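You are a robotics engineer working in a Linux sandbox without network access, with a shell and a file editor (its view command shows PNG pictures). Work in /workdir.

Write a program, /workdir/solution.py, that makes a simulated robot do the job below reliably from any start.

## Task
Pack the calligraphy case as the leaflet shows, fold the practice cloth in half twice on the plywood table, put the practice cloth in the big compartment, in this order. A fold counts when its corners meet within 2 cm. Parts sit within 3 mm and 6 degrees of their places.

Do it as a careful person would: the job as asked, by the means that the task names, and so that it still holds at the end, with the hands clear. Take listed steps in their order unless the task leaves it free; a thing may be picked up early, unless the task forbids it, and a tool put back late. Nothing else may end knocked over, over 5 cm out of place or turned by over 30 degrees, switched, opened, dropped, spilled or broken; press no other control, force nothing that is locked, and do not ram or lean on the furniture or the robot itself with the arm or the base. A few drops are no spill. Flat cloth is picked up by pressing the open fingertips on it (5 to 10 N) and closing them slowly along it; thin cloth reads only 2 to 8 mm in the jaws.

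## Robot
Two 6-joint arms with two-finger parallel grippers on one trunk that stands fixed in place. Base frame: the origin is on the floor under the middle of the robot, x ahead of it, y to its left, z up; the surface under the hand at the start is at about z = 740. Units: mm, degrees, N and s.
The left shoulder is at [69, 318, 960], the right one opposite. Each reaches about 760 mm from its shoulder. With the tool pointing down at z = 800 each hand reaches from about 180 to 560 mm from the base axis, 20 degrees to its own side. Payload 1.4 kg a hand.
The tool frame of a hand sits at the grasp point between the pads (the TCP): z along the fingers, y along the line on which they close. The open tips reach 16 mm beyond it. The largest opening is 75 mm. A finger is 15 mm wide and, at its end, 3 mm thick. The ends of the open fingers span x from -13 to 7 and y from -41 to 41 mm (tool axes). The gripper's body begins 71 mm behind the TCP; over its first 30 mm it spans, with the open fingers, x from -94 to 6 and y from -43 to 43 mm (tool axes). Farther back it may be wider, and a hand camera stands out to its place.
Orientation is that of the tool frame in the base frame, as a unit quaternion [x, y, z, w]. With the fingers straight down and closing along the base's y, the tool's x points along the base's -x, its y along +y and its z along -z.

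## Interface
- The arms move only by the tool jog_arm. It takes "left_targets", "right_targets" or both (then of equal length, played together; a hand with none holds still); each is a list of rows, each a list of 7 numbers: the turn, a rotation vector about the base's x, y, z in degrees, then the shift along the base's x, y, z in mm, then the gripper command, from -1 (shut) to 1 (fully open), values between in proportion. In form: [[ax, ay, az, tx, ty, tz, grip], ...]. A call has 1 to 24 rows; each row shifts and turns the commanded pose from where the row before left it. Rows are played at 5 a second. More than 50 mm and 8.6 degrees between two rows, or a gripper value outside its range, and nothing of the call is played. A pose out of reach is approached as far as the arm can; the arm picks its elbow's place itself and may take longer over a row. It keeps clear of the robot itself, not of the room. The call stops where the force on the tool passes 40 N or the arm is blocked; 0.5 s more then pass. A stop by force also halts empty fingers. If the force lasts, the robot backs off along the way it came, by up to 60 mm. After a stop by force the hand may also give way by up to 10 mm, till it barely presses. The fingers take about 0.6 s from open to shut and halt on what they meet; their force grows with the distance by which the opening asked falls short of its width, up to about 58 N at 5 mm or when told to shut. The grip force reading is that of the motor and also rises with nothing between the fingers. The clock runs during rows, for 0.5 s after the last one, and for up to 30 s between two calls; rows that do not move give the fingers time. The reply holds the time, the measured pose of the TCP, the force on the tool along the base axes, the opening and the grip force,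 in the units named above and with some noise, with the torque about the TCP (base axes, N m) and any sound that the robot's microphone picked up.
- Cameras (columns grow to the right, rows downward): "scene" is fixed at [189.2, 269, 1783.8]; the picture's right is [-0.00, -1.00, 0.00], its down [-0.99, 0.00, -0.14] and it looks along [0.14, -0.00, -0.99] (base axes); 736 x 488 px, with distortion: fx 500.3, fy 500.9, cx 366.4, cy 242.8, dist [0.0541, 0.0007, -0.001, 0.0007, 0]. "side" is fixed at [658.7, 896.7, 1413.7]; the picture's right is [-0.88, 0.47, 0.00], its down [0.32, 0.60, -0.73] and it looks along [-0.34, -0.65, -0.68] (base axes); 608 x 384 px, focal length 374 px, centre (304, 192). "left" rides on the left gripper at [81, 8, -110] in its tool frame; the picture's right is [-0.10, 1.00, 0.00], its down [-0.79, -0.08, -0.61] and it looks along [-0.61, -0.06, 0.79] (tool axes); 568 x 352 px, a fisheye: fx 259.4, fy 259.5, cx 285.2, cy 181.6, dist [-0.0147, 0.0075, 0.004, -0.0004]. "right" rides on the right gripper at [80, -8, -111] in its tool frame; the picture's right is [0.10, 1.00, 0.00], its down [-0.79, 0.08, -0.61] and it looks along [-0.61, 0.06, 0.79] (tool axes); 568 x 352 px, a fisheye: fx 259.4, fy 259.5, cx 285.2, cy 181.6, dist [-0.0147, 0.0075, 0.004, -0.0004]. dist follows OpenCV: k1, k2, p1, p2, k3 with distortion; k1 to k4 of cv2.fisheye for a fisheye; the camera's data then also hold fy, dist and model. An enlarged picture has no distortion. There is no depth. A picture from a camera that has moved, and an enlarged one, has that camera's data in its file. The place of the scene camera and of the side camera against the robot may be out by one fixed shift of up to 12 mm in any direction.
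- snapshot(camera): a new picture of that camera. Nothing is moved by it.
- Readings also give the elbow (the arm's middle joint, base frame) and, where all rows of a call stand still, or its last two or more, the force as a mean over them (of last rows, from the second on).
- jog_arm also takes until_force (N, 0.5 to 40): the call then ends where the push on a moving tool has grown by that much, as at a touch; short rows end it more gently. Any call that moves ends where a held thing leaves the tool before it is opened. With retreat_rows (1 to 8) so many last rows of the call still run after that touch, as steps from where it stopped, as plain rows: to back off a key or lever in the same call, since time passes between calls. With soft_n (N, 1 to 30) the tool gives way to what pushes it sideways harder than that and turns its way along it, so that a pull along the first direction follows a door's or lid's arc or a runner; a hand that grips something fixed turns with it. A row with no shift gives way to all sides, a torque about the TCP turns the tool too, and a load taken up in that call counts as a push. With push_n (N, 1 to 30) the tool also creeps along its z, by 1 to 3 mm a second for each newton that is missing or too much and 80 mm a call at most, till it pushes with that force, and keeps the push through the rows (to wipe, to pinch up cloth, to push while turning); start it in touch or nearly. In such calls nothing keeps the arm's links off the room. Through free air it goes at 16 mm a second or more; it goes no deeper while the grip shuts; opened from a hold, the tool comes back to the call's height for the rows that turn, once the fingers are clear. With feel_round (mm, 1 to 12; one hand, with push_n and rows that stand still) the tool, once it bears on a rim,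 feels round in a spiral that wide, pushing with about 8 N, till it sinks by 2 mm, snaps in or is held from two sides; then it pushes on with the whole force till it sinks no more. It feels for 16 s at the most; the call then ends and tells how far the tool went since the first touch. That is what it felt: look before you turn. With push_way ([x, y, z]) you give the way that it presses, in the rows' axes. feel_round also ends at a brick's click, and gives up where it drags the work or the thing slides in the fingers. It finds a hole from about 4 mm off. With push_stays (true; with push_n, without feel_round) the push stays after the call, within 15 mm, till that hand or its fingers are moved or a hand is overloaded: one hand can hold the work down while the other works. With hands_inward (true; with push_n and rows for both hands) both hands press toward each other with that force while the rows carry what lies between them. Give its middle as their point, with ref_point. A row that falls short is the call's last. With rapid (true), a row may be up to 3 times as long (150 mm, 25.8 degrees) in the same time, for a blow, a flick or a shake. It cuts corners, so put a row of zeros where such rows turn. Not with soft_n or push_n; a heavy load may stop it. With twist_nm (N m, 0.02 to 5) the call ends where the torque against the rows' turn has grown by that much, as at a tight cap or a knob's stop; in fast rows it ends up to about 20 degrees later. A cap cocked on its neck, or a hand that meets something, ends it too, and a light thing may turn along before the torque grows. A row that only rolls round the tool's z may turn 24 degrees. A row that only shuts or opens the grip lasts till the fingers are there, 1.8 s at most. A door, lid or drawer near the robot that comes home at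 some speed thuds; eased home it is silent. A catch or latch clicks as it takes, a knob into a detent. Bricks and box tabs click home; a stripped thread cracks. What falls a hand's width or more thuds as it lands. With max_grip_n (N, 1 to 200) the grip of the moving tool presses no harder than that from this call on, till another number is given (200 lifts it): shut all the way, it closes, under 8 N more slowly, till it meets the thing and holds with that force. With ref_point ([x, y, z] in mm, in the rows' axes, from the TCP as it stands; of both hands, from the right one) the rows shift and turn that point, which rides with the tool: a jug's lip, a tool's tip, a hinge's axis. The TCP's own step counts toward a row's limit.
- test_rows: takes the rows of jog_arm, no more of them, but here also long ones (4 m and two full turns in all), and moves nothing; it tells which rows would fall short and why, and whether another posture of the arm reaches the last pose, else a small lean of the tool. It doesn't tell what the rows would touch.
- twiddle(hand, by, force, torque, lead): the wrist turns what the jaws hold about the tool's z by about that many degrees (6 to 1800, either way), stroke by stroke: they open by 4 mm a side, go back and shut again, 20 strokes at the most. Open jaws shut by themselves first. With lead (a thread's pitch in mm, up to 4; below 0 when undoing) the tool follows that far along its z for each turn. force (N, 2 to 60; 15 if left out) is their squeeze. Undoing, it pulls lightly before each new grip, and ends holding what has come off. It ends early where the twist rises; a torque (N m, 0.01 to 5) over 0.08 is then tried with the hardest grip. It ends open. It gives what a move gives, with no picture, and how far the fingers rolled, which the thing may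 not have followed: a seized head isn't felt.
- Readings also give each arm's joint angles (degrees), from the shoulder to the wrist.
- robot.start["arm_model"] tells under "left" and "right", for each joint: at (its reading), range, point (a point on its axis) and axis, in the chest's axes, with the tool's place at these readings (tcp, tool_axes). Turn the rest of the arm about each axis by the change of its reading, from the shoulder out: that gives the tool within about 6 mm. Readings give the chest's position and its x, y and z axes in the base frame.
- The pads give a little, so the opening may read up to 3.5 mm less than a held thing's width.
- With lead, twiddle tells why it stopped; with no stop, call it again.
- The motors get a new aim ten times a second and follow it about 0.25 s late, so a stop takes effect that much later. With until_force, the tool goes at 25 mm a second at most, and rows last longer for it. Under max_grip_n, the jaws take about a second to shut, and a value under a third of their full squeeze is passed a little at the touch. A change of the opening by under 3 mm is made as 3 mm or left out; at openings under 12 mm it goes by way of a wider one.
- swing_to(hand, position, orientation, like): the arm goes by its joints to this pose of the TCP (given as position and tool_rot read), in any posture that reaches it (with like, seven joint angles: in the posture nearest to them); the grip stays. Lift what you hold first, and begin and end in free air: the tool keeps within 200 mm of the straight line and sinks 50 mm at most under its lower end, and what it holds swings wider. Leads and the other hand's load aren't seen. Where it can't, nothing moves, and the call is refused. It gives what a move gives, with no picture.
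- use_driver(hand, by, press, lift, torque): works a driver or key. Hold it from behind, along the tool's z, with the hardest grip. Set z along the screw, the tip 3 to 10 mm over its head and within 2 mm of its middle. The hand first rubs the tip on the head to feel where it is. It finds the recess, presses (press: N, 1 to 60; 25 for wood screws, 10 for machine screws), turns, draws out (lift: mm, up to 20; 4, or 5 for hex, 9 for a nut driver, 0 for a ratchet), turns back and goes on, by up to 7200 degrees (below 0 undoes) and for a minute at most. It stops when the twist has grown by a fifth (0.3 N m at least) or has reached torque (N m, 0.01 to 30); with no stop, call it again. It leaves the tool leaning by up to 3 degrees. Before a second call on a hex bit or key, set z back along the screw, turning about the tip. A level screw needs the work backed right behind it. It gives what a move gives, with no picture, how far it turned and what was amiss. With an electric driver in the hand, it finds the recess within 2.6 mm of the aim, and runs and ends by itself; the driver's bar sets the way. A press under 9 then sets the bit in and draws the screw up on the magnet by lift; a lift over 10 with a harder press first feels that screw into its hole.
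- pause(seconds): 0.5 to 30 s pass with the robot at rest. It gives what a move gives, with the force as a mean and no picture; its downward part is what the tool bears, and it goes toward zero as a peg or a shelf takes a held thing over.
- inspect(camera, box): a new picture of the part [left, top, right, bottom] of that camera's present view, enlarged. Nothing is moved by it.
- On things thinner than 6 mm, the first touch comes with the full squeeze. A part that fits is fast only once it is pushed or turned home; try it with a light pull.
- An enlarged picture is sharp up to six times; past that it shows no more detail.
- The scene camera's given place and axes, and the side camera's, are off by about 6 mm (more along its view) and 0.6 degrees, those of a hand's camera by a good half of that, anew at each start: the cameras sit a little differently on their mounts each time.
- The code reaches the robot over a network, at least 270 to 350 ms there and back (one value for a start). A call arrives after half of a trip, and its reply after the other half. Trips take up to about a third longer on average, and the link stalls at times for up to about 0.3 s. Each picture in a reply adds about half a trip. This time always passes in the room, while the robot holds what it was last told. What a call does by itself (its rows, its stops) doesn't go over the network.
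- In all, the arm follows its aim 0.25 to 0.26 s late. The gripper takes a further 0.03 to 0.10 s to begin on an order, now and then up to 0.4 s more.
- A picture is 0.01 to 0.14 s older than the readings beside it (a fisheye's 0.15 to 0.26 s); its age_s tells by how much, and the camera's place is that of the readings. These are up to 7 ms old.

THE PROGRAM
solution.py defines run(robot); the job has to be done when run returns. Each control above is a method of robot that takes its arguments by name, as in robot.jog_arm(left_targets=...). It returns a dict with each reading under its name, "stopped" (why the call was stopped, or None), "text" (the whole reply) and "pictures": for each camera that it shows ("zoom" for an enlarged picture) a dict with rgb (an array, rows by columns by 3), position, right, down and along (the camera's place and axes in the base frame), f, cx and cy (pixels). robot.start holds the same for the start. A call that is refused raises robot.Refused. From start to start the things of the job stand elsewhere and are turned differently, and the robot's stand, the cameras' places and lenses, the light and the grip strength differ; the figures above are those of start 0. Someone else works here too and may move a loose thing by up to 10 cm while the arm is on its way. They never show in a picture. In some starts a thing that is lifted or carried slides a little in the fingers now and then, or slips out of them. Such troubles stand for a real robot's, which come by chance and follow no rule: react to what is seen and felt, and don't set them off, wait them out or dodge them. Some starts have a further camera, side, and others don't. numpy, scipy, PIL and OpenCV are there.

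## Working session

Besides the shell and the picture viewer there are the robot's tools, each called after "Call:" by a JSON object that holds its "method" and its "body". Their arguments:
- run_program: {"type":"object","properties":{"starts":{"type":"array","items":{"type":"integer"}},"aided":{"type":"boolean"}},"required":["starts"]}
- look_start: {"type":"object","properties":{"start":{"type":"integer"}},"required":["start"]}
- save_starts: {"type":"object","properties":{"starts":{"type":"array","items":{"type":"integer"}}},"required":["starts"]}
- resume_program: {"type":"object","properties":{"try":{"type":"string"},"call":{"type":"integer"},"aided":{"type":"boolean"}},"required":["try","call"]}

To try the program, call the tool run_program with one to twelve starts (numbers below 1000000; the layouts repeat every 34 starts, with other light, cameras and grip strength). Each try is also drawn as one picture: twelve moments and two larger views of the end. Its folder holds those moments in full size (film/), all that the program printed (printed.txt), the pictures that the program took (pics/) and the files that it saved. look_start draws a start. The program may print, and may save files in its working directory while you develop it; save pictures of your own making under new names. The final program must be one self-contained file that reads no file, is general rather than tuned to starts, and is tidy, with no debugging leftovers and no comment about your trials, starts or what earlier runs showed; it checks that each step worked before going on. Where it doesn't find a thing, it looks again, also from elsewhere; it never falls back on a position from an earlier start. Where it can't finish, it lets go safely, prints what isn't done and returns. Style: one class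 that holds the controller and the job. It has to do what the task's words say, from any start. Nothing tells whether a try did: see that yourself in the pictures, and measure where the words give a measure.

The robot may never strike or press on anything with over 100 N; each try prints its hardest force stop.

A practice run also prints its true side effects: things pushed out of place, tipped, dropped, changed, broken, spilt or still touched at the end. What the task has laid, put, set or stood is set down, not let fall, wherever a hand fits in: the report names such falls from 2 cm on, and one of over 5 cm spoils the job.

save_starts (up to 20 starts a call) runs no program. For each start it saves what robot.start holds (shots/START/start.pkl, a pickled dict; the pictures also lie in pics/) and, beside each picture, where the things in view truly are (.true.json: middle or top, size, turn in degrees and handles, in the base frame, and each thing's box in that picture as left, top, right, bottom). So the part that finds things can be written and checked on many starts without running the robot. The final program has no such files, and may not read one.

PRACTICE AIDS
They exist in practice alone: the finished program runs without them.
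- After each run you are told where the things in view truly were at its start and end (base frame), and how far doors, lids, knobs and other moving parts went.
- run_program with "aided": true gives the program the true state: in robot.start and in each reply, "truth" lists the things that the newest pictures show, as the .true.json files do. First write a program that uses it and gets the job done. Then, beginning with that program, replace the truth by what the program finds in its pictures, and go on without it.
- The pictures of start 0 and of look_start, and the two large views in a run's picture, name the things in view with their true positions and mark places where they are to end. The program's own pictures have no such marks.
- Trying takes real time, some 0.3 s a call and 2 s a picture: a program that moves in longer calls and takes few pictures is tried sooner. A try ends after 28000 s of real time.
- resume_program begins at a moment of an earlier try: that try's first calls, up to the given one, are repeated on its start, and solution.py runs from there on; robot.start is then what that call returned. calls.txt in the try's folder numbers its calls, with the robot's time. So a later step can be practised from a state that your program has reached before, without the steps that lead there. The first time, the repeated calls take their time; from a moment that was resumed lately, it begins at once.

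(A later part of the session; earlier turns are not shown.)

```bash
cd /workdir; ls; ls src dev | head -150; cat solution.py; wc -l src/*
```

```text
dev
old
pics
runs
shots
solution.py
src
start0
view
dev:
V.pkl
V2.pkl
__pycache__
ba.py
build.py
cam.py
cl.py
colours.pkl
crop.py
data.py
ed.py
exp.py
fitcase.py
fr.py
g.py
kin.py
l.py
lab.py
lab10.py
lab11.py
lab12.py
lab13.py
lab14.py
lab15.py
lab16.py
lab17.py
lab3.py
lab4.py
lab5.py
lab6.py
lab7.py
lab8.py
lab9.py
lg.sh
m.py
main.py
mont.py
moved.py
o.txt
o1.txt
o2.txt
rig.py
rp.py
s7.py
sol_pack.py
t1.py
t10.py
t11.py
t12.py
t13.py
t14.py
t15.py
t16.py
t17.py
t18.py
t19.py
t2.py
t20.py
t21.py
t22.py
t23.py
t24.py
t25.py
t26.py
t27.py
t28.py
t29.py
t3.py
t30.py
t31.py
t32.py
t33.py
t34.py
t35.py
t36.py
t4.py
t40.py
t41.py
t42.py
t43.py
t44.py
t45.py
t46.py
t47.py
t48.py
t49.py
t5.py
t50.py
t51.py
t52.py
t53.py
t6.py
t60.py
t61.py
t7.py
t70.py
t71.py
t72.py
t73.py
t74.py
t75.py
t76.py
t77.py
t78.py
t79.py
t8.py
t80.py
t81.py
t9.py
trace_.py
truth.py
vis.py
why.py
world.py
zm.py

src:
10_geometry.py
20_vision.py
30_things.py
35_ground.py
37_search.py
38_cloth_model.py
40_control.py
50_find.py
60_parts.py
70_cloth.py
import sys; sys.path.insert(0,'/workdir/dev')
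from lab16 import *
def work(j):
    j.setup(); n=start_number()//34%8
    j.first((220,238)[n%2]); j.second((90,40)[n//2%2]); j.stow()
def run(robot): guard(robot,work,L16)
   190 src/10_geometry.py
   296 src/20_vision.py
   192 src/30_things.py
    60 src/35_ground.py
   269 src/37_search.py
   128 src/38_cloth_model.py
   373 src/40_control.py
    75 src/50_find.py
   343 src/60_parts.py
   198 src/70_cloth.py
  2124 total
```

```bash
cd /workdir; cat dev/lab17.py; cat dev/cl.py; cat dev/lg.sh
```

```text
from cl import *
def flat(T,more=0): return shift(origin(T)*(1,1,0)+741*UP)@turn(Z,heading(T[:3,0])+more)
class L17(CL):
    only={}
    def postures(j,hand,end,spin,field,last,outward):
        r=Job.postures(j,hand,end,spin,field,last,outward)
        if j.only.get(hand,spin)!=spin: r.costs=r.costs+np.inf
        return r
    def rub(j,gap):
        Job.rub(j,gap); a=said()
        for h in SIDE:
            v=j.hand_view(h); M.print_offset(v,j.tip_frame(h,j.plan.frames[0]),(79,158),np.arange(10,40,1.))
        log('##   row',said(),j.gaps())
    def plan1(j,c,span,xs):
        hold=crease_between(*c.corners.mean(0)); cx,cy=origin(j.case.pose)[:2]; j.only={'left':90}
        plan=j.plan_carry(hold,span,[carrying(hold,shift((xs,cy+364,741)),151,(0,40))]); j.only={}; return plan
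    def plan_flip(j,E,span,roll,first):
        field=np.maximum(j.obstacles(),widened(height_field([j.trunk]),12)); P=[]; A=[]; last=first
        for th in (10,30,50,70,90,110,130,150,170,180):
            r=span/2-10*np.sin(np.radians(th)); F=E@lift(9)@turn(Y,-roll)@turn(Z,-th)@shift((0,r,0))
            if th>150: F=E@lift(9)@turn(Y,-roll)@turn(Z,-th)@shift((0,r,0))
            o=j.postures('left',F,90,field,last,0); k=o.costs.argmin(); last=o.angles[k]; P.append(o.poses[k]); A.append(last)
        log('##   flip',c_(A)); return P
    def first(j,span,xs):
        j.tag='f1'; c=j.find_cloth(origin(j.case.pose)+(16,359,0)); j.plan=plan=j.plan1(c,span,xs); j.E=flat(plan.frames[-1]); log('##',about(plan))
        j.pinch(plan,(0,79)); j.hang(plan); H=j.corners(); t=c_(apply(j.tool('left'),16*UP)[2]-H[:,2]); j.lay(plan); log('##   hang',t,'laid',j.diff()); j.span=span
    def off(j,hand):
        j.move({hand:lift(5)@j.tool(hand)},6); j.set_gap(hand,20,3); back=lift(6)@j.tool(hand)@lift(-28); j.move({hand:[back,j.raised(hand,back,70)]},12)
    def flip(j,roll):
        j.tag='f2'; j.off('right'); j.park('right',20); j.shot('f1done',origin(j.E)+(70,0,0),460)
        P=j.plan_flip(j.E,j.span,roll,(0,0)); j.move({'left':P[:5]},12); j.shot('flipmid',origin(j.E)+(70,0,0),460); j.move({'left':P[5:-1]},12); j.move({'left':P[-1]},5); j.shot('flipend',cam='left'); j.off('left')
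        for h in SIDE: j.park(h,50)
        j.shot('flipped',origin(j.E)+(70,-40,0),400); log('##   flipped',j.diff())
    def spine(j,S,end,span,sweep,over=0,roll=32):
        hold=S@shift((-5,0,2))@turn(Y,-roll)@shift((29,0,0)); start=shift((origin(hold)-origin(S))*(1,1,0))@S
        way=carrying(start,end,156,(roll,46),7,sweep,over); way[0]=lift(25)@hold
        return j.plan_carry(hold,span,[way])
    def carry2(j,plan,tag):
        j.E=flat(plan.frames[-1]); log('##',tag,about(plan)); j.scoop(plan); g=j.gaps(); j.shots2('scoop'); j.hang(plan); H=j.corners(); t=c_(apply(j.tool('left'),16*UP)[2]-H[:,2]); d=j.diff(H)
        j.lay(plan); j.let_go()
        j.cloth=c=j.find_cloth(origin(j.E@shift((70,0,0))),heading(j.E[:3,0])); j.shot(tag+'done',origin(c.frame),340)
        log('##  ',g,'hang',t,d); log('##   free',j.diff(),'size',c_(c.size))
    def spine_frame(j,c): return c.frame@shift((-c.size[0]/2,0,0))
    def second(j,xs,span=108,roll=32):
        cx,cy=origin(j.case.pose)[:2]; E=j.E
        pts=cloth_outline(j.scene_view(origin(E),700),origin(E),j.table,[j.leaflet,*j.bodies()]); Q=apply(inverse(E),np.c_[pts,0*pts[:,0]+741])
        near=[Q[np.abs(Q[:,1]-y)<10,0].min() for y in (-120,-20)]; S=E@crease_between(np.array([near[0],-120,0]),np.array([near[1],-20,0]))@shift((0,2,0)); log('##   spine',c_(near))
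        j.carry2(j.spine(S,shift((xs,cy+330,741)),span,90,roll=roll),'f2')
    def stow(j,span=108,roll=32):
        j.tag='s'; j.carry2(j.spine(j.spine_frame(j.cloth),j.case.pose@shift((-75,95,5)),span,60,12,roll),'s')
"""cloth lab harness"""
from trace_ import *
import re
def start_number(): return int(re.search(r'start(\d+)',os.getcwd()).group(1))
def c_(a): return str(np.round(a).astype(int).tolist()).replace(' ','')
def angles(plan,k):
    out=[]
    for h in SIDE:
        G=plan.frames[k]@plan.grips[h][k]; R=turn(Z,-heading(plan.frames[k][:3,0]))@G; z=R[:3,2]
        out+=[np.degrees(np.arcsin(-z[1]*SIDE[h])),np.degrees(np.arctan2(z[0],-z[2]))]
    return c_(out)
def about(plan): E=plan.frames[-1]; return f'c{plan.cost:.0f} end{c_(origin(E)[:2])}/{heading(E[:3,0]):.0f} sp{c_([-np.sign(plan.grips[h][0][1,0]) for h in SIDE])} {angles(plan,0)}{angles(plan,-5)}{angles(plan,-1)}'
class CL(Job):
    shots=0; tag='f1'; E=np.eye(4)
    def setup(s):
        for hand in SIDE: s.swing(hand, forward(hand, PARKED * [SIDE[hand], 1, 1, 1, 1, 1]))
        s.find_furniture(); T=s.robot.start['truth']; c=s.true('calligraphy case',T)
        s.tw=s.case.pose@inverse(shift([*c['centre'][:2],740])) if c else s.case.pose@inverse(shift([*(np.array(s.true('big compartment')['top'][:2])-(0,95)),740]))
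        for h in ('right','left'): s.calibrate(h); s.park(h,20)
        from world import world
        for p,q in zip(s.parts,world(T,s.tw).parts): p.pose=q.pose
    def true(s,name,t=None):
        x=[x for x in (t or STATE.truth) if x['name']==name]; return x[0] if x else None
    def corners(s):
        s.robot.snapshot(camera='scene'); return apply(s.tw,s.true('practice cloth')['own_corners'])
    def diff(s,C=None):
        C=s.corners() if C is None else C
        Q=apply(inverse(shift(origin(s.E))@turn(Z,heading(s.E[:3,0]))),C)[:,:2]
        return c_([Q[0]-Q[3],Q[1]-Q[2]]) if s.tag=='f1' else c_(Q[[0,2,1]]-Q[3])+f' spread {norm(C[:,None]-C).max():.0f}'
    def shot(s,tag,centre=None,width=480,cam='scene'):
        p=s.scene_view(centre,width).picture if cam=='scene' else s.robot.snapshot(camera=cam)['pictures'][cam]
        cv2.imwrite(f'x{s.shots:02d}_{tag}.png',p['rgb'][:,:,::-1]); s.shots+=1
    def shots2(s,tag):
        for h in SIDE: s.shot(s.tag+tag+'_'+h,cam=h)
    def hand_view(s,hand):
        v=Job.hand_view(s,hand); STATE.view=v; return v
    def gaps(s): return [s.arms[h].gap for h in SIDE]
def keepview(tag):
    j=STATE.job; cv2.imwrite(f'x{j.shots:02d}_{j.tag}{tag}.png',STATE.view.picture['rgb'][:,:,::-1]); j.shots+=1
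def po(r,view,frame,lines,*a): STATE.meas.append(f'x{r.offset:.1f}'+(f'g{r.gather:.0f}' if a else '')+f'({r.score:.2f})'); keepview('row' if a else 'aim')
after(M,'print_offset',po); STATE.meas=[]
after(M,'edge_offsets',lambda r,view,frame:STATE.meas.append(f'e{r[0]:.1f}/{r[1]-BORDER:.1f}'))
def said():
    m=' '.join(STATE.meas); STATE.meas=[]; return m
def guard(robot,work,cls=CL):
    j=cls(Recorder(robot)); STATE.job=j
    try: work(j)
    except Exception as e: log(traceback.format_exc()); print('FAILED',repr(e)[:100])
#!/bin/bash
for d in $(ls -d /workdir/runs/$1_start* | sort -t t -k3 -n); do echo "== ${d##*start}"; grep '##' $d/log.txt | sed 's/^[^#]*## //' | grep -v "${2:-^steep \[\|^f1 pinch\|^f1 hang}" | sed 's/np.int64//g' | cut -c1-150; done
```

```bash
cd /workdir; cat src/38_cloth_model.py src/70_cloth.py
```

```text
# ------------------------------------------------------------------------------------------- cloth

CLOTH = np.array([343.0, 274.0])
BORDER = 13.7


def fingertips(yaw, tilt):
    """The tool pose that has the lower edge of the fingertips at the origin."""
    T = hand_pose(np.zeros(3), yaw, tilt)
    return lift(5.6 * np.abs(T[..., 2, 0])) @ T @ lift(-16)


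def clearance(left, right):
    """The room between the arms for each pair of tool poses, with balls standing for the links."""
    balls = []
    for hand, T in zip(SIDE, (left, right)):
        top, elbow, bend, wrist = map(origin, chain(hand, backward(hand, T))[1:5])
        arm = np.stack([top, (top + elbow) / 2, elbow, (elbow + bend) / 2, bend, wrist], -2)
        tool = apply(T, [(0, 0, 0), (-22, 0, -38), (-58, 0, -90), (-25, 0, -90), (81, 0, -110)])
        balls.append(np.concatenate([arm, tool], -2))
    radii = np.array([70, 70, 84, 66, 80, 76, 20, 34, 50, 50, 44])
    return (norm(balls[0][:, None, :, None] - balls[1][:, None]) - radii[:, None] - radii).min((2, 3))


def carrying(start, end, flap, rolls, height=5.0, sweep=90.0, over=0.0):
    """Frames of a crease that is lifted at one place and dragged down flat at another.

    The crease runs along a frame's y. The hands roll from the first of the rolls to the last, so
    that they point along the flaps, which trail along the last frame's x or against it. The flaps
    touch down in a level sweep, because a flap that is lowered onto its edge curls under for good.
    """
    out = np.array([flap + sweep, flap + sweep, flap + 20, flap / 2 + 20, 42, 25, 0]) * np.sign(rolls[1])
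    up = np.array([flap + 22 + over, flap + 5 + over, flap - 18 + over, flap / 2, 24, height + 3, height])
    down, top = end @ shift(np.c_[out, 0 * out, up]), lift(flap + 36 + over) @ start
    spin, way = heading((inverse(start) @ end)[:3, X]), origin(down[0] - top)
    steps = np.linspace(0, 1, 2 + int(max(abs(spin) / 15, norm(way) / 70)))
    across = shift(np.outer(steps, way)) @ top @ turn(Z, spin * steps)
    frames = np.array([lift(25) @ start, lift(flap / 2) @ start, *across, *down[1:]])
    return frames @ turn(Y, -np.interp(np.r_[0, 0, steps, np.ones(6)], (0, 1), rolls))


def cloth_outline(view, centre, table, blanked):
    """The points round the largest patch of the cloth's colour near a place."""
    low = centre[:2] - 280
    tint = tints(plan_view(view, low, low + 560, TABLE + 4, 1.0)) - view.white
    red, blue, bright = np.moveaxis(cv2.GaussianBlur(tint, (3, 3), 0), -1, 0)
    mask = np.uint8((red < 0.3) & (np.abs(blue - 0.07) < 0.17) & (bright > -1))
    mask *= cover(np.zeros_like(mask), table - low, 1)
    for body in blanked:
        cover(mask, shadow(view, apply(body.pose, body.shape.points), TABLE + 4) - low, 0)
    for operation in (cv2.MORPH_CLOSE, cv2.MORPH_OPEN):
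        mask = cv2.morphologyEx(mask, operation, np.ones((7, 7)))
    outlines, _ = cv2.findContours(mask, cv2.RETR_EXTERNAL, cv2.CHAIN_APPROX_NONE)
    return np.float32(low + max(outlines, key=cv2.contourArea, default=np.zeros((1, 1, 2)))[:, 0, ::-1])


def cloth_shape(points, yaw):
    """The rectangle round an outline, turned about by yaw, and the outline's corners.

    The corners are indexed by their side along the rectangle's x, then y, the lower first.
    """
    middle, _, angle = cv2.minAreaRect(points)
    frame = shift((*middle, TABLE + 1)) @ turn(Z, yaw + (angle - yaw + 45) % 90 - 45)
    points = np.c_[points, np.full(len(points), TABLE + 1)]
    flat = apply(inverse(frame), points)[:, :2]
    corners = points[[[(flat @ (x, y)).argmax() for y in (-1, 1)] for x in (-1, 1)]]
    return Record(frame=frame, size=np.ptp(flat, axis=0), corners=corners,
                  area=cv2.contourArea(np.float32(flat)))


def crease_between(right, left):
    return shift((right + left) / 2) @ turn(Z, heading(left - right) - 90)


def cloth_tints(view, frame, xs, ys):
    """The tints on a grid in a frame's plane; NaN where the camera does not see it."""
    points = apply(frame, np.stack(np.broadcast_arrays(xs[:, None], ys, 0.0), -1))
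    uv = project(view, points)
    seen = in_picture(view, uv)
    for body in riders(view):
        seen &= ~hidden(body, origin(eye_pose(view)), points.reshape(-1, 3)).reshape(seen.shape)
    return np.where(seen[..., None], tints(sample(view.picture['rgb'], uv)) - view.white, np.nan)


def mean_seen(values, axis):
    return np.nansum(values, axis) / np.where(np.isnan(values).all(axis), np.nan, np.isfinite(values).sum(axis))


def red_lines(profile):
    """How much redder than its surroundings each place is, in a profile with steps of 0.5 mm."""
    seen, red = np.isfinite(profile) * 1.0, np.nan_to_num(profile)
    near, wide = (gaussian_filter1d(red, s) / (gaussian_filter1d(seen, s) + 1e-6) for s in (2.5, 10))
    return (near - wide) * (gaussian_filter1d(seen, 4) > 0.9)


def print_offset(view, frame, lines, gathers=(0,)):
    """Where along a frame's x the middle of the cloth is, by the red lines at these distances from it.

    The frame's y points into the cloth. A pinch has drawn the lines in by one of the gathers.
    """
    xs = np.arange(-200, 200, 0.5)
    red = red_lines(mean_seen(cloth_tints(view, frame, xs, np.arange(8, 40, 2.0))[..., 0], 1))
    offset, gather = grid(np.arange(-26, 26, 0.5), gathers)
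    score = sum(np.interp(offset + side * (line - gather), xs, red) / (1 + line / 80)
                for line in lines for side in (1, -1))
    return Record(offset=offset[score.argmax()], gather=gather[score.argmax()], score=score.max())


def edge_offsets(view, frame):
    """Where along a frame's y, which points into the cloth, it begins and its red border runs."""
    xs, ys = np.arange(-18, 19, 2.0), np.arange(-30, 50, 0.5)
    blue = mean_seen(cloth_tints(view, frame @ lift(-2), xs, ys)[..., 1], 0)
    red = red_lines(mean_seen(cloth_tints(view, frame, xs, ys)[..., 0], 0))
    beginning = ys[np.cumsum(np.nan_to_num(blue + 0.2)).argmin()]
    return beginning, ys[np.where(ys > beginning + 6, red, -1).argmax()]


def both_layers(hand, view, frame):
    """Where along a frame's y a pinch takes both layers of a folded cloth.

    For the right hand that is just inside the fold, for the left one at the upper layer's edge.
    """
    beginning, border = edge_offsets(view, frame)
    if hand == 'right':
        return beginning + 6.5
    edge = border - BORDER
    return edge - np.clip(edge - beginning - 8, -2, 2)


    # ----------------------------------------------------------------------------------- the cloth

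    def postures(self, hand, end, spin, field, last, outward):
        """The best tool poses for a hand at its end of a crease, with their costs and angles.

        Where it takes hold it does not roll, and it may have to lean outward along the crease.
        """
        tilt, roll = grid(np.arange(-45, 46, 5), [0] if last is None else np.arange(-60, 61, 5))
        T = end @ turn(Y, roll) @ fingertips(spin, tilt)
        margin = np.minimum(self.reach_margin(hand, T), self.reach_margin(hand, lift(12) @ T))
        cost = (tilt / 20) ** 2 + (roll / 12) ** 2 + np.maximum(0, 9 - margin)
        if last is not None:
            cost += ((tilt - last[0]) / 12) ** 2 + ((roll - last[1]) / 20) ** 2
        elif outward:
            cost += ((-SIDE[hand] * np.sign(spin) * tilt - outward) / 5) ** 2
        best = np.flatnonzero(margin > 2.5)
        best = best[cost[best].argsort()[:80]]
        points, keep_off = hand_points(0, 58 if last is None else 26)
        room = (headroom(field, apply(T[best], points)) - keep_off)[:, points[:, 2] < -12].min(1, initial=99)
        cost, best = (cost[best] + np.maximum(0, 6 - room))[room > 0], best[room > 0]
        return Record(poses=T[best], costs=cost, angles=np.c_[tilt, roll][best])

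    def duet(self, frames, span, field, outward):
        """The cheapest way for the hands, span apart, to hold a crease through its frames."""
        best = Record(cost=np.inf)
        for spins in zip(*grid((90, -90), (90, -90))):
            plan, last = Record(cost=0, frames=frames, grips={hand: [] for hand in SIDE}), [None, None]
            for number, frame in enumerate(frames):
                left, right = both = [
                    self.postures(hand, frame @ shift((0, SIDE[hand] * span / 2, 0)), spin, field, angles, outward)
                    for hand, spin, angles in zip(SIDE, spins, last)]
                room = clearance(left.poses, right.poses)
                costs = np.where(room > 8, left.costs[:, None] + right.costs + np.maximum(0, 35 - room) / 2, np.inf)
                plan.cost += costs.min(initial=np.inf) * (3 if number in (0, len(frames) - 1) else 1)
                if plan.cost >= best.cost:
                    break
                chosen = np.unravel_index(costs.argmin(), costs.shape)
                last = [options.angles[k] for options, k in zip(both, chosen)]
                for hand, options, k in zip(SIDE, both, chosen):
                    plan.grips[hand].append(inverse(frame) @ options.poses[k])
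            best = min(best, plan, key=lambda plan: plan.cost)
        return best

    def plan_carry(self, hold, span, ways, outward=0):
        """Of several ways to carry a crease from where it is taken, the one that suits the arms."""
        field = np.maximum(self.obstacles(), widened(height_field([self.trunk]), 12))
        rough = [self.duet([hold, way[-7], way[-1]], span, field, outward).cost for way in ways]
        plans = [self.duet(np.array([hold, *ways[k]]), span, field, outward) for k in np.argsort(rough)[:3]]
        plan = min(plans, key=lambda plan: plan.cost)
        if not np.isfinite(plan.cost):
            raise RuntimeError('the arms cannot both reach the cloth')
        plan.paths = {hand: plan.frames @ np.array(plan.grips[hand]) for hand in SIDE}
        return plan

    def lies_free(self, end, length, width):
        """Whether cloth that trails from a crease frame would lie on bare table."""
        points = apply(end, np.c_[(*grid(np.linspace(-22, length, 16), np.linspace(-width, width, 20) / 2),
                                   np.full(320, 3.0))])
        table = np.float32(self.table)
        return (headroom(self.obstacles(), points).min() > 0
                and all(cv2.pointPolygonTest(table, tuple(point[:2]), False) > 0 for point in points))

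    def find_cloth(self, near, yaw=0):
        """Measure the cloth from above, with the arms out of the way."""
        for hand in SIDE:
            self.park(hand, 50)
        inside = near[1] < apply(self.case.pose, (0, 188, 0))[1]
        blanked = [self.leaflet, *self.bodies(self.case if inside else None)]
        return cloth_shape(cloth_outline(self.scene_view(near, 700), near, self.table, blanked), yaw)

    def apart(self, poses, height):
        """The hands' poses that much higher, and as much farther from each other."""
        away = unit((origin(poses['left'] - poses['right'])) * (1, 1, 0))
        return {hand: self.raised(hand, shift(SIDE[hand] * height / 2 * away) @ T, height)
                for hand, T in poses.items()}

    def pressing(self, hand, count, force=10):
        """Commands, one a row, that bring a hand at rest to press down with its fingertips."""
        arm = self.arms[hand]
        lever, lead = levers(hand, arm.q, 16 * UP), backward(hand, arm.command) - arm.q
        wanted = (np.where(lever > 0, *LEADS) * np.minimum(np.abs(lever) / 60, 1)
                  - np.degrees(force * lever / 1000 / STIFFNESS))
        rows = np.arange(count)
        leads = lead + np.outer(np.minimum((rows + 1) / 3, 1), wanted - lead)
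        return lift(0.3 * (rows % 2)) @ forward(hand, arm.q + leads)

    def rub(self, gap):
        """Bring the fingers of both hands slowly to a gap while their tips press down."""
        for _ in range(4):
            gaps = {hand: arm.gap for hand, arm in self.arms.items()}
            done = np.r_[0, 0, np.linspace(0, 1, 2 + int(max(abs(now - gap) for now in gaps.values()) / 6)), 1]
            if self.send({hand: self.pressing(hand, len(done)) for hand in SIDE},
                         {hand: np.clip((now + (gap - now) * done) / 37.5 - 1, -1, 1) for hand, now in gaps.items()}):
                return

    def set_gaps(self, gap, rows):
        """Open or shut both hands over so many rows, with the arms at rest."""
        for _ in range(3):
            if self.send({hand: np.repeat(arm.command[None], rows + 1, 0) for hand, arm in self.arms.items()},
                         {hand: np.interp(np.arange(rows + 1), (-1, rows - 1), (arm.grip, gap / 37.5 - 1))
                          for hand, arm in self.arms.items()}):
                return

    def tip_frame(self, hand, crease):
        """A frame under a hand's fingertips, with its y along a crease toward the other hand."""
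        tool = self.tool(hand)
        tip = apply(tool, 16 * UP) - 5.6 * abs(tool[2, 0]) * UP
        return shift(tip - origin(crease)) @ crease @ turn(Z, 90 + 90 * SIDE[hand])

    def pinch(self, plan, lines, inset=None):
        """Pinch up the cloth along its middle, which lies at these distances from its red lines.

        inset tells from a hand's picture how much farther into the cloth its fingertips should go.
        """
        crease, poses = plan.frames[0], {hand: path[0] for hand, path in plan.paths.items()}
        for hand, T in self.apart(poses, 80).items():
            self.travel(hand, T, 50)
            self.look(hand)
        self.move({hand: [self.raised(hand, T, 40), lift(25) @ T, lift(8) @ T] for hand, T in poses.items()},
                  10, learn=True)
        for attempt in range(4):
            self.move(poses, 4)
            self.send({hand: self.pressing(hand, 4) for hand in SIDE})
            steps = {}
            for hand in SIDE:
                view = self.hand_view(hand)
                frame = self.tip_frame(hand, crease)
                steps[hand] = frame[:3, :2] @ (print_offset(view, frame, lines).offset,
                                               inset(hand, view, frame) if inset else 0)
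            off = [np.abs(step @ crease[:3, :2]) / (3, 1.5) for step in steps.values()]
            if np.max(off) <= 1 or attempt == 3:
                break
            self.move({hand: lift(10) @ self.tool(hand) for hand in SIDE}, 6)
            poses = {hand: shift(steps[hand]) @ T for hand, T in poses.items()}
            self.move({hand: [lift(14) @ T, lift(8) @ T] for hand, T in poses.items()}, 6)
        self.rub(0)
        for hand in SIDE:
            along = origin(inverse(crease) @ self.tool(hand) @ lift(16) - plan.grips[hand][0] @ lift(16))[Y]
            plan.paths[hand] = plan.frames @ shift((0, along, 0)) @ np.array(plan.grips[hand])
        self.move({hand: [lift(2) @ self.tool(hand), lift(25) @ poses[hand]] for hand in SIDE}, 8)

    def scoop(self, plan):
        """Take a thick crease from the side, one finger under it and one over it."""
        poses = {hand: path[0] for hand, path in plan.paths.items()}
        for hand, T in self.apart(poses, 90).items():
            self.travel(hand, T, 58)
            self.look(hand)
        self.move({hand: [lift(15) @ T @ lift(-40), T @ lift(-25), T @ lift(-8)] for hand, T in poses.items()},
                  10, learn=True)
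        self.move(poses, 4)
        self.set_gaps(0, 8)
        self.move({hand: [lift(2) @ self.tool(hand), plan.paths[hand][1]] for hand in SIDE}, 8)

    def hang(self, plan):
        self.move({hand: path[2:-6] for hand, path in plan.paths.items()}, 18)
        self.note(self.robot.pause(seconds=1.5))

    def lay(self, plan):
        self.move({hand: path[-6:] for hand, path in plan.paths.items()}, 8)

    def let_go(self):
        """Open the fingers and draw them back from the cloth."""
        self.move({hand: lift(5) @ self.tool(hand) for hand in SIDE}, 6)
        self.set_gaps(20, 3)
        back = {hand: lift(6) @ self.tool(hand) @ lift(-28) for hand in SIDE}
        clear = self.apart(back, 70)
        self.move({hand: [back[hand], clear[hand]] for hand in SIDE}, 12)

    def plan_first_fold(self, cloth, span=220):
        """The fold is to lie near the case and about along it, where both hands can reach across it."""
        hold = crease_between(*cloth.corners.mean(0))
        x, y = origin(self.case.pose)[:2]
        ends = [shift((x + ahead, y + 200 + 137 * np.cos(np.radians(yaw)) + 22, TABLE + 1)) @ turn(Z, yaw)
                for yaw in (-66, -74, -82) for ahead in range(-30, 61, 15)]
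        ends = [end for end in ends if self.lies_free(end @ turn(Z, 180), 175, 274)]
        field = self.obstacles()
        ends = [end for end in ends if np.isfinite(
            self.duet([end @ shift((-66, 0, 0)) @ turn(Z, 90)], 156, field, 25).cost)]
        return self.plan_carry(hold, span, [carrying(hold, end, 151, (0, -30)) for end in ends])

    def plan_second_fold(self, cloth, sweep=90):
        spine, edge = cloth.corners.mean(1)
        across = unit(edge - spine)
        hold = crease_between(spine + 5 * across, edge - 4 * across)
        x, y = origin(self.case.pose)[:2]
        ends = [shift((x + ahead, y + aside, TABLE + 1)) @ turn(Z, yaw)
                for yaw in (0, -15, -30) for ahead in (-130, -90, -50, -10, 30) for aside in (290, 325)]
        ways = [carrying(hold, end, 118, (0, 46), 8, sweep) for end in ends if self.lies_free(end, 145, 185)]
        return self.plan_carry(hold, norm(edge - spine) - 9, ways, 25)

    def plan_stowing(self, cloth):
        crease = cloth.frame @ shift((-cloth.size[0] / 2, 0, 0))
        hold = crease @ shift((-5, 0, 2)) @ turn(Y, -32) @ shift((29, 0, 0))
        start = shift((origin(hold) - origin(crease)) * (1, 1, 0)) @ crease
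        way = carrying(start, self.case.pose @ shift((-40, 89, 5)), cloth.size[0] - 18, (32, 46), 6, 40, 22)
        way[0] = lift(25) @ hold
        return self.plan_carry(hold, 124, [way])
```

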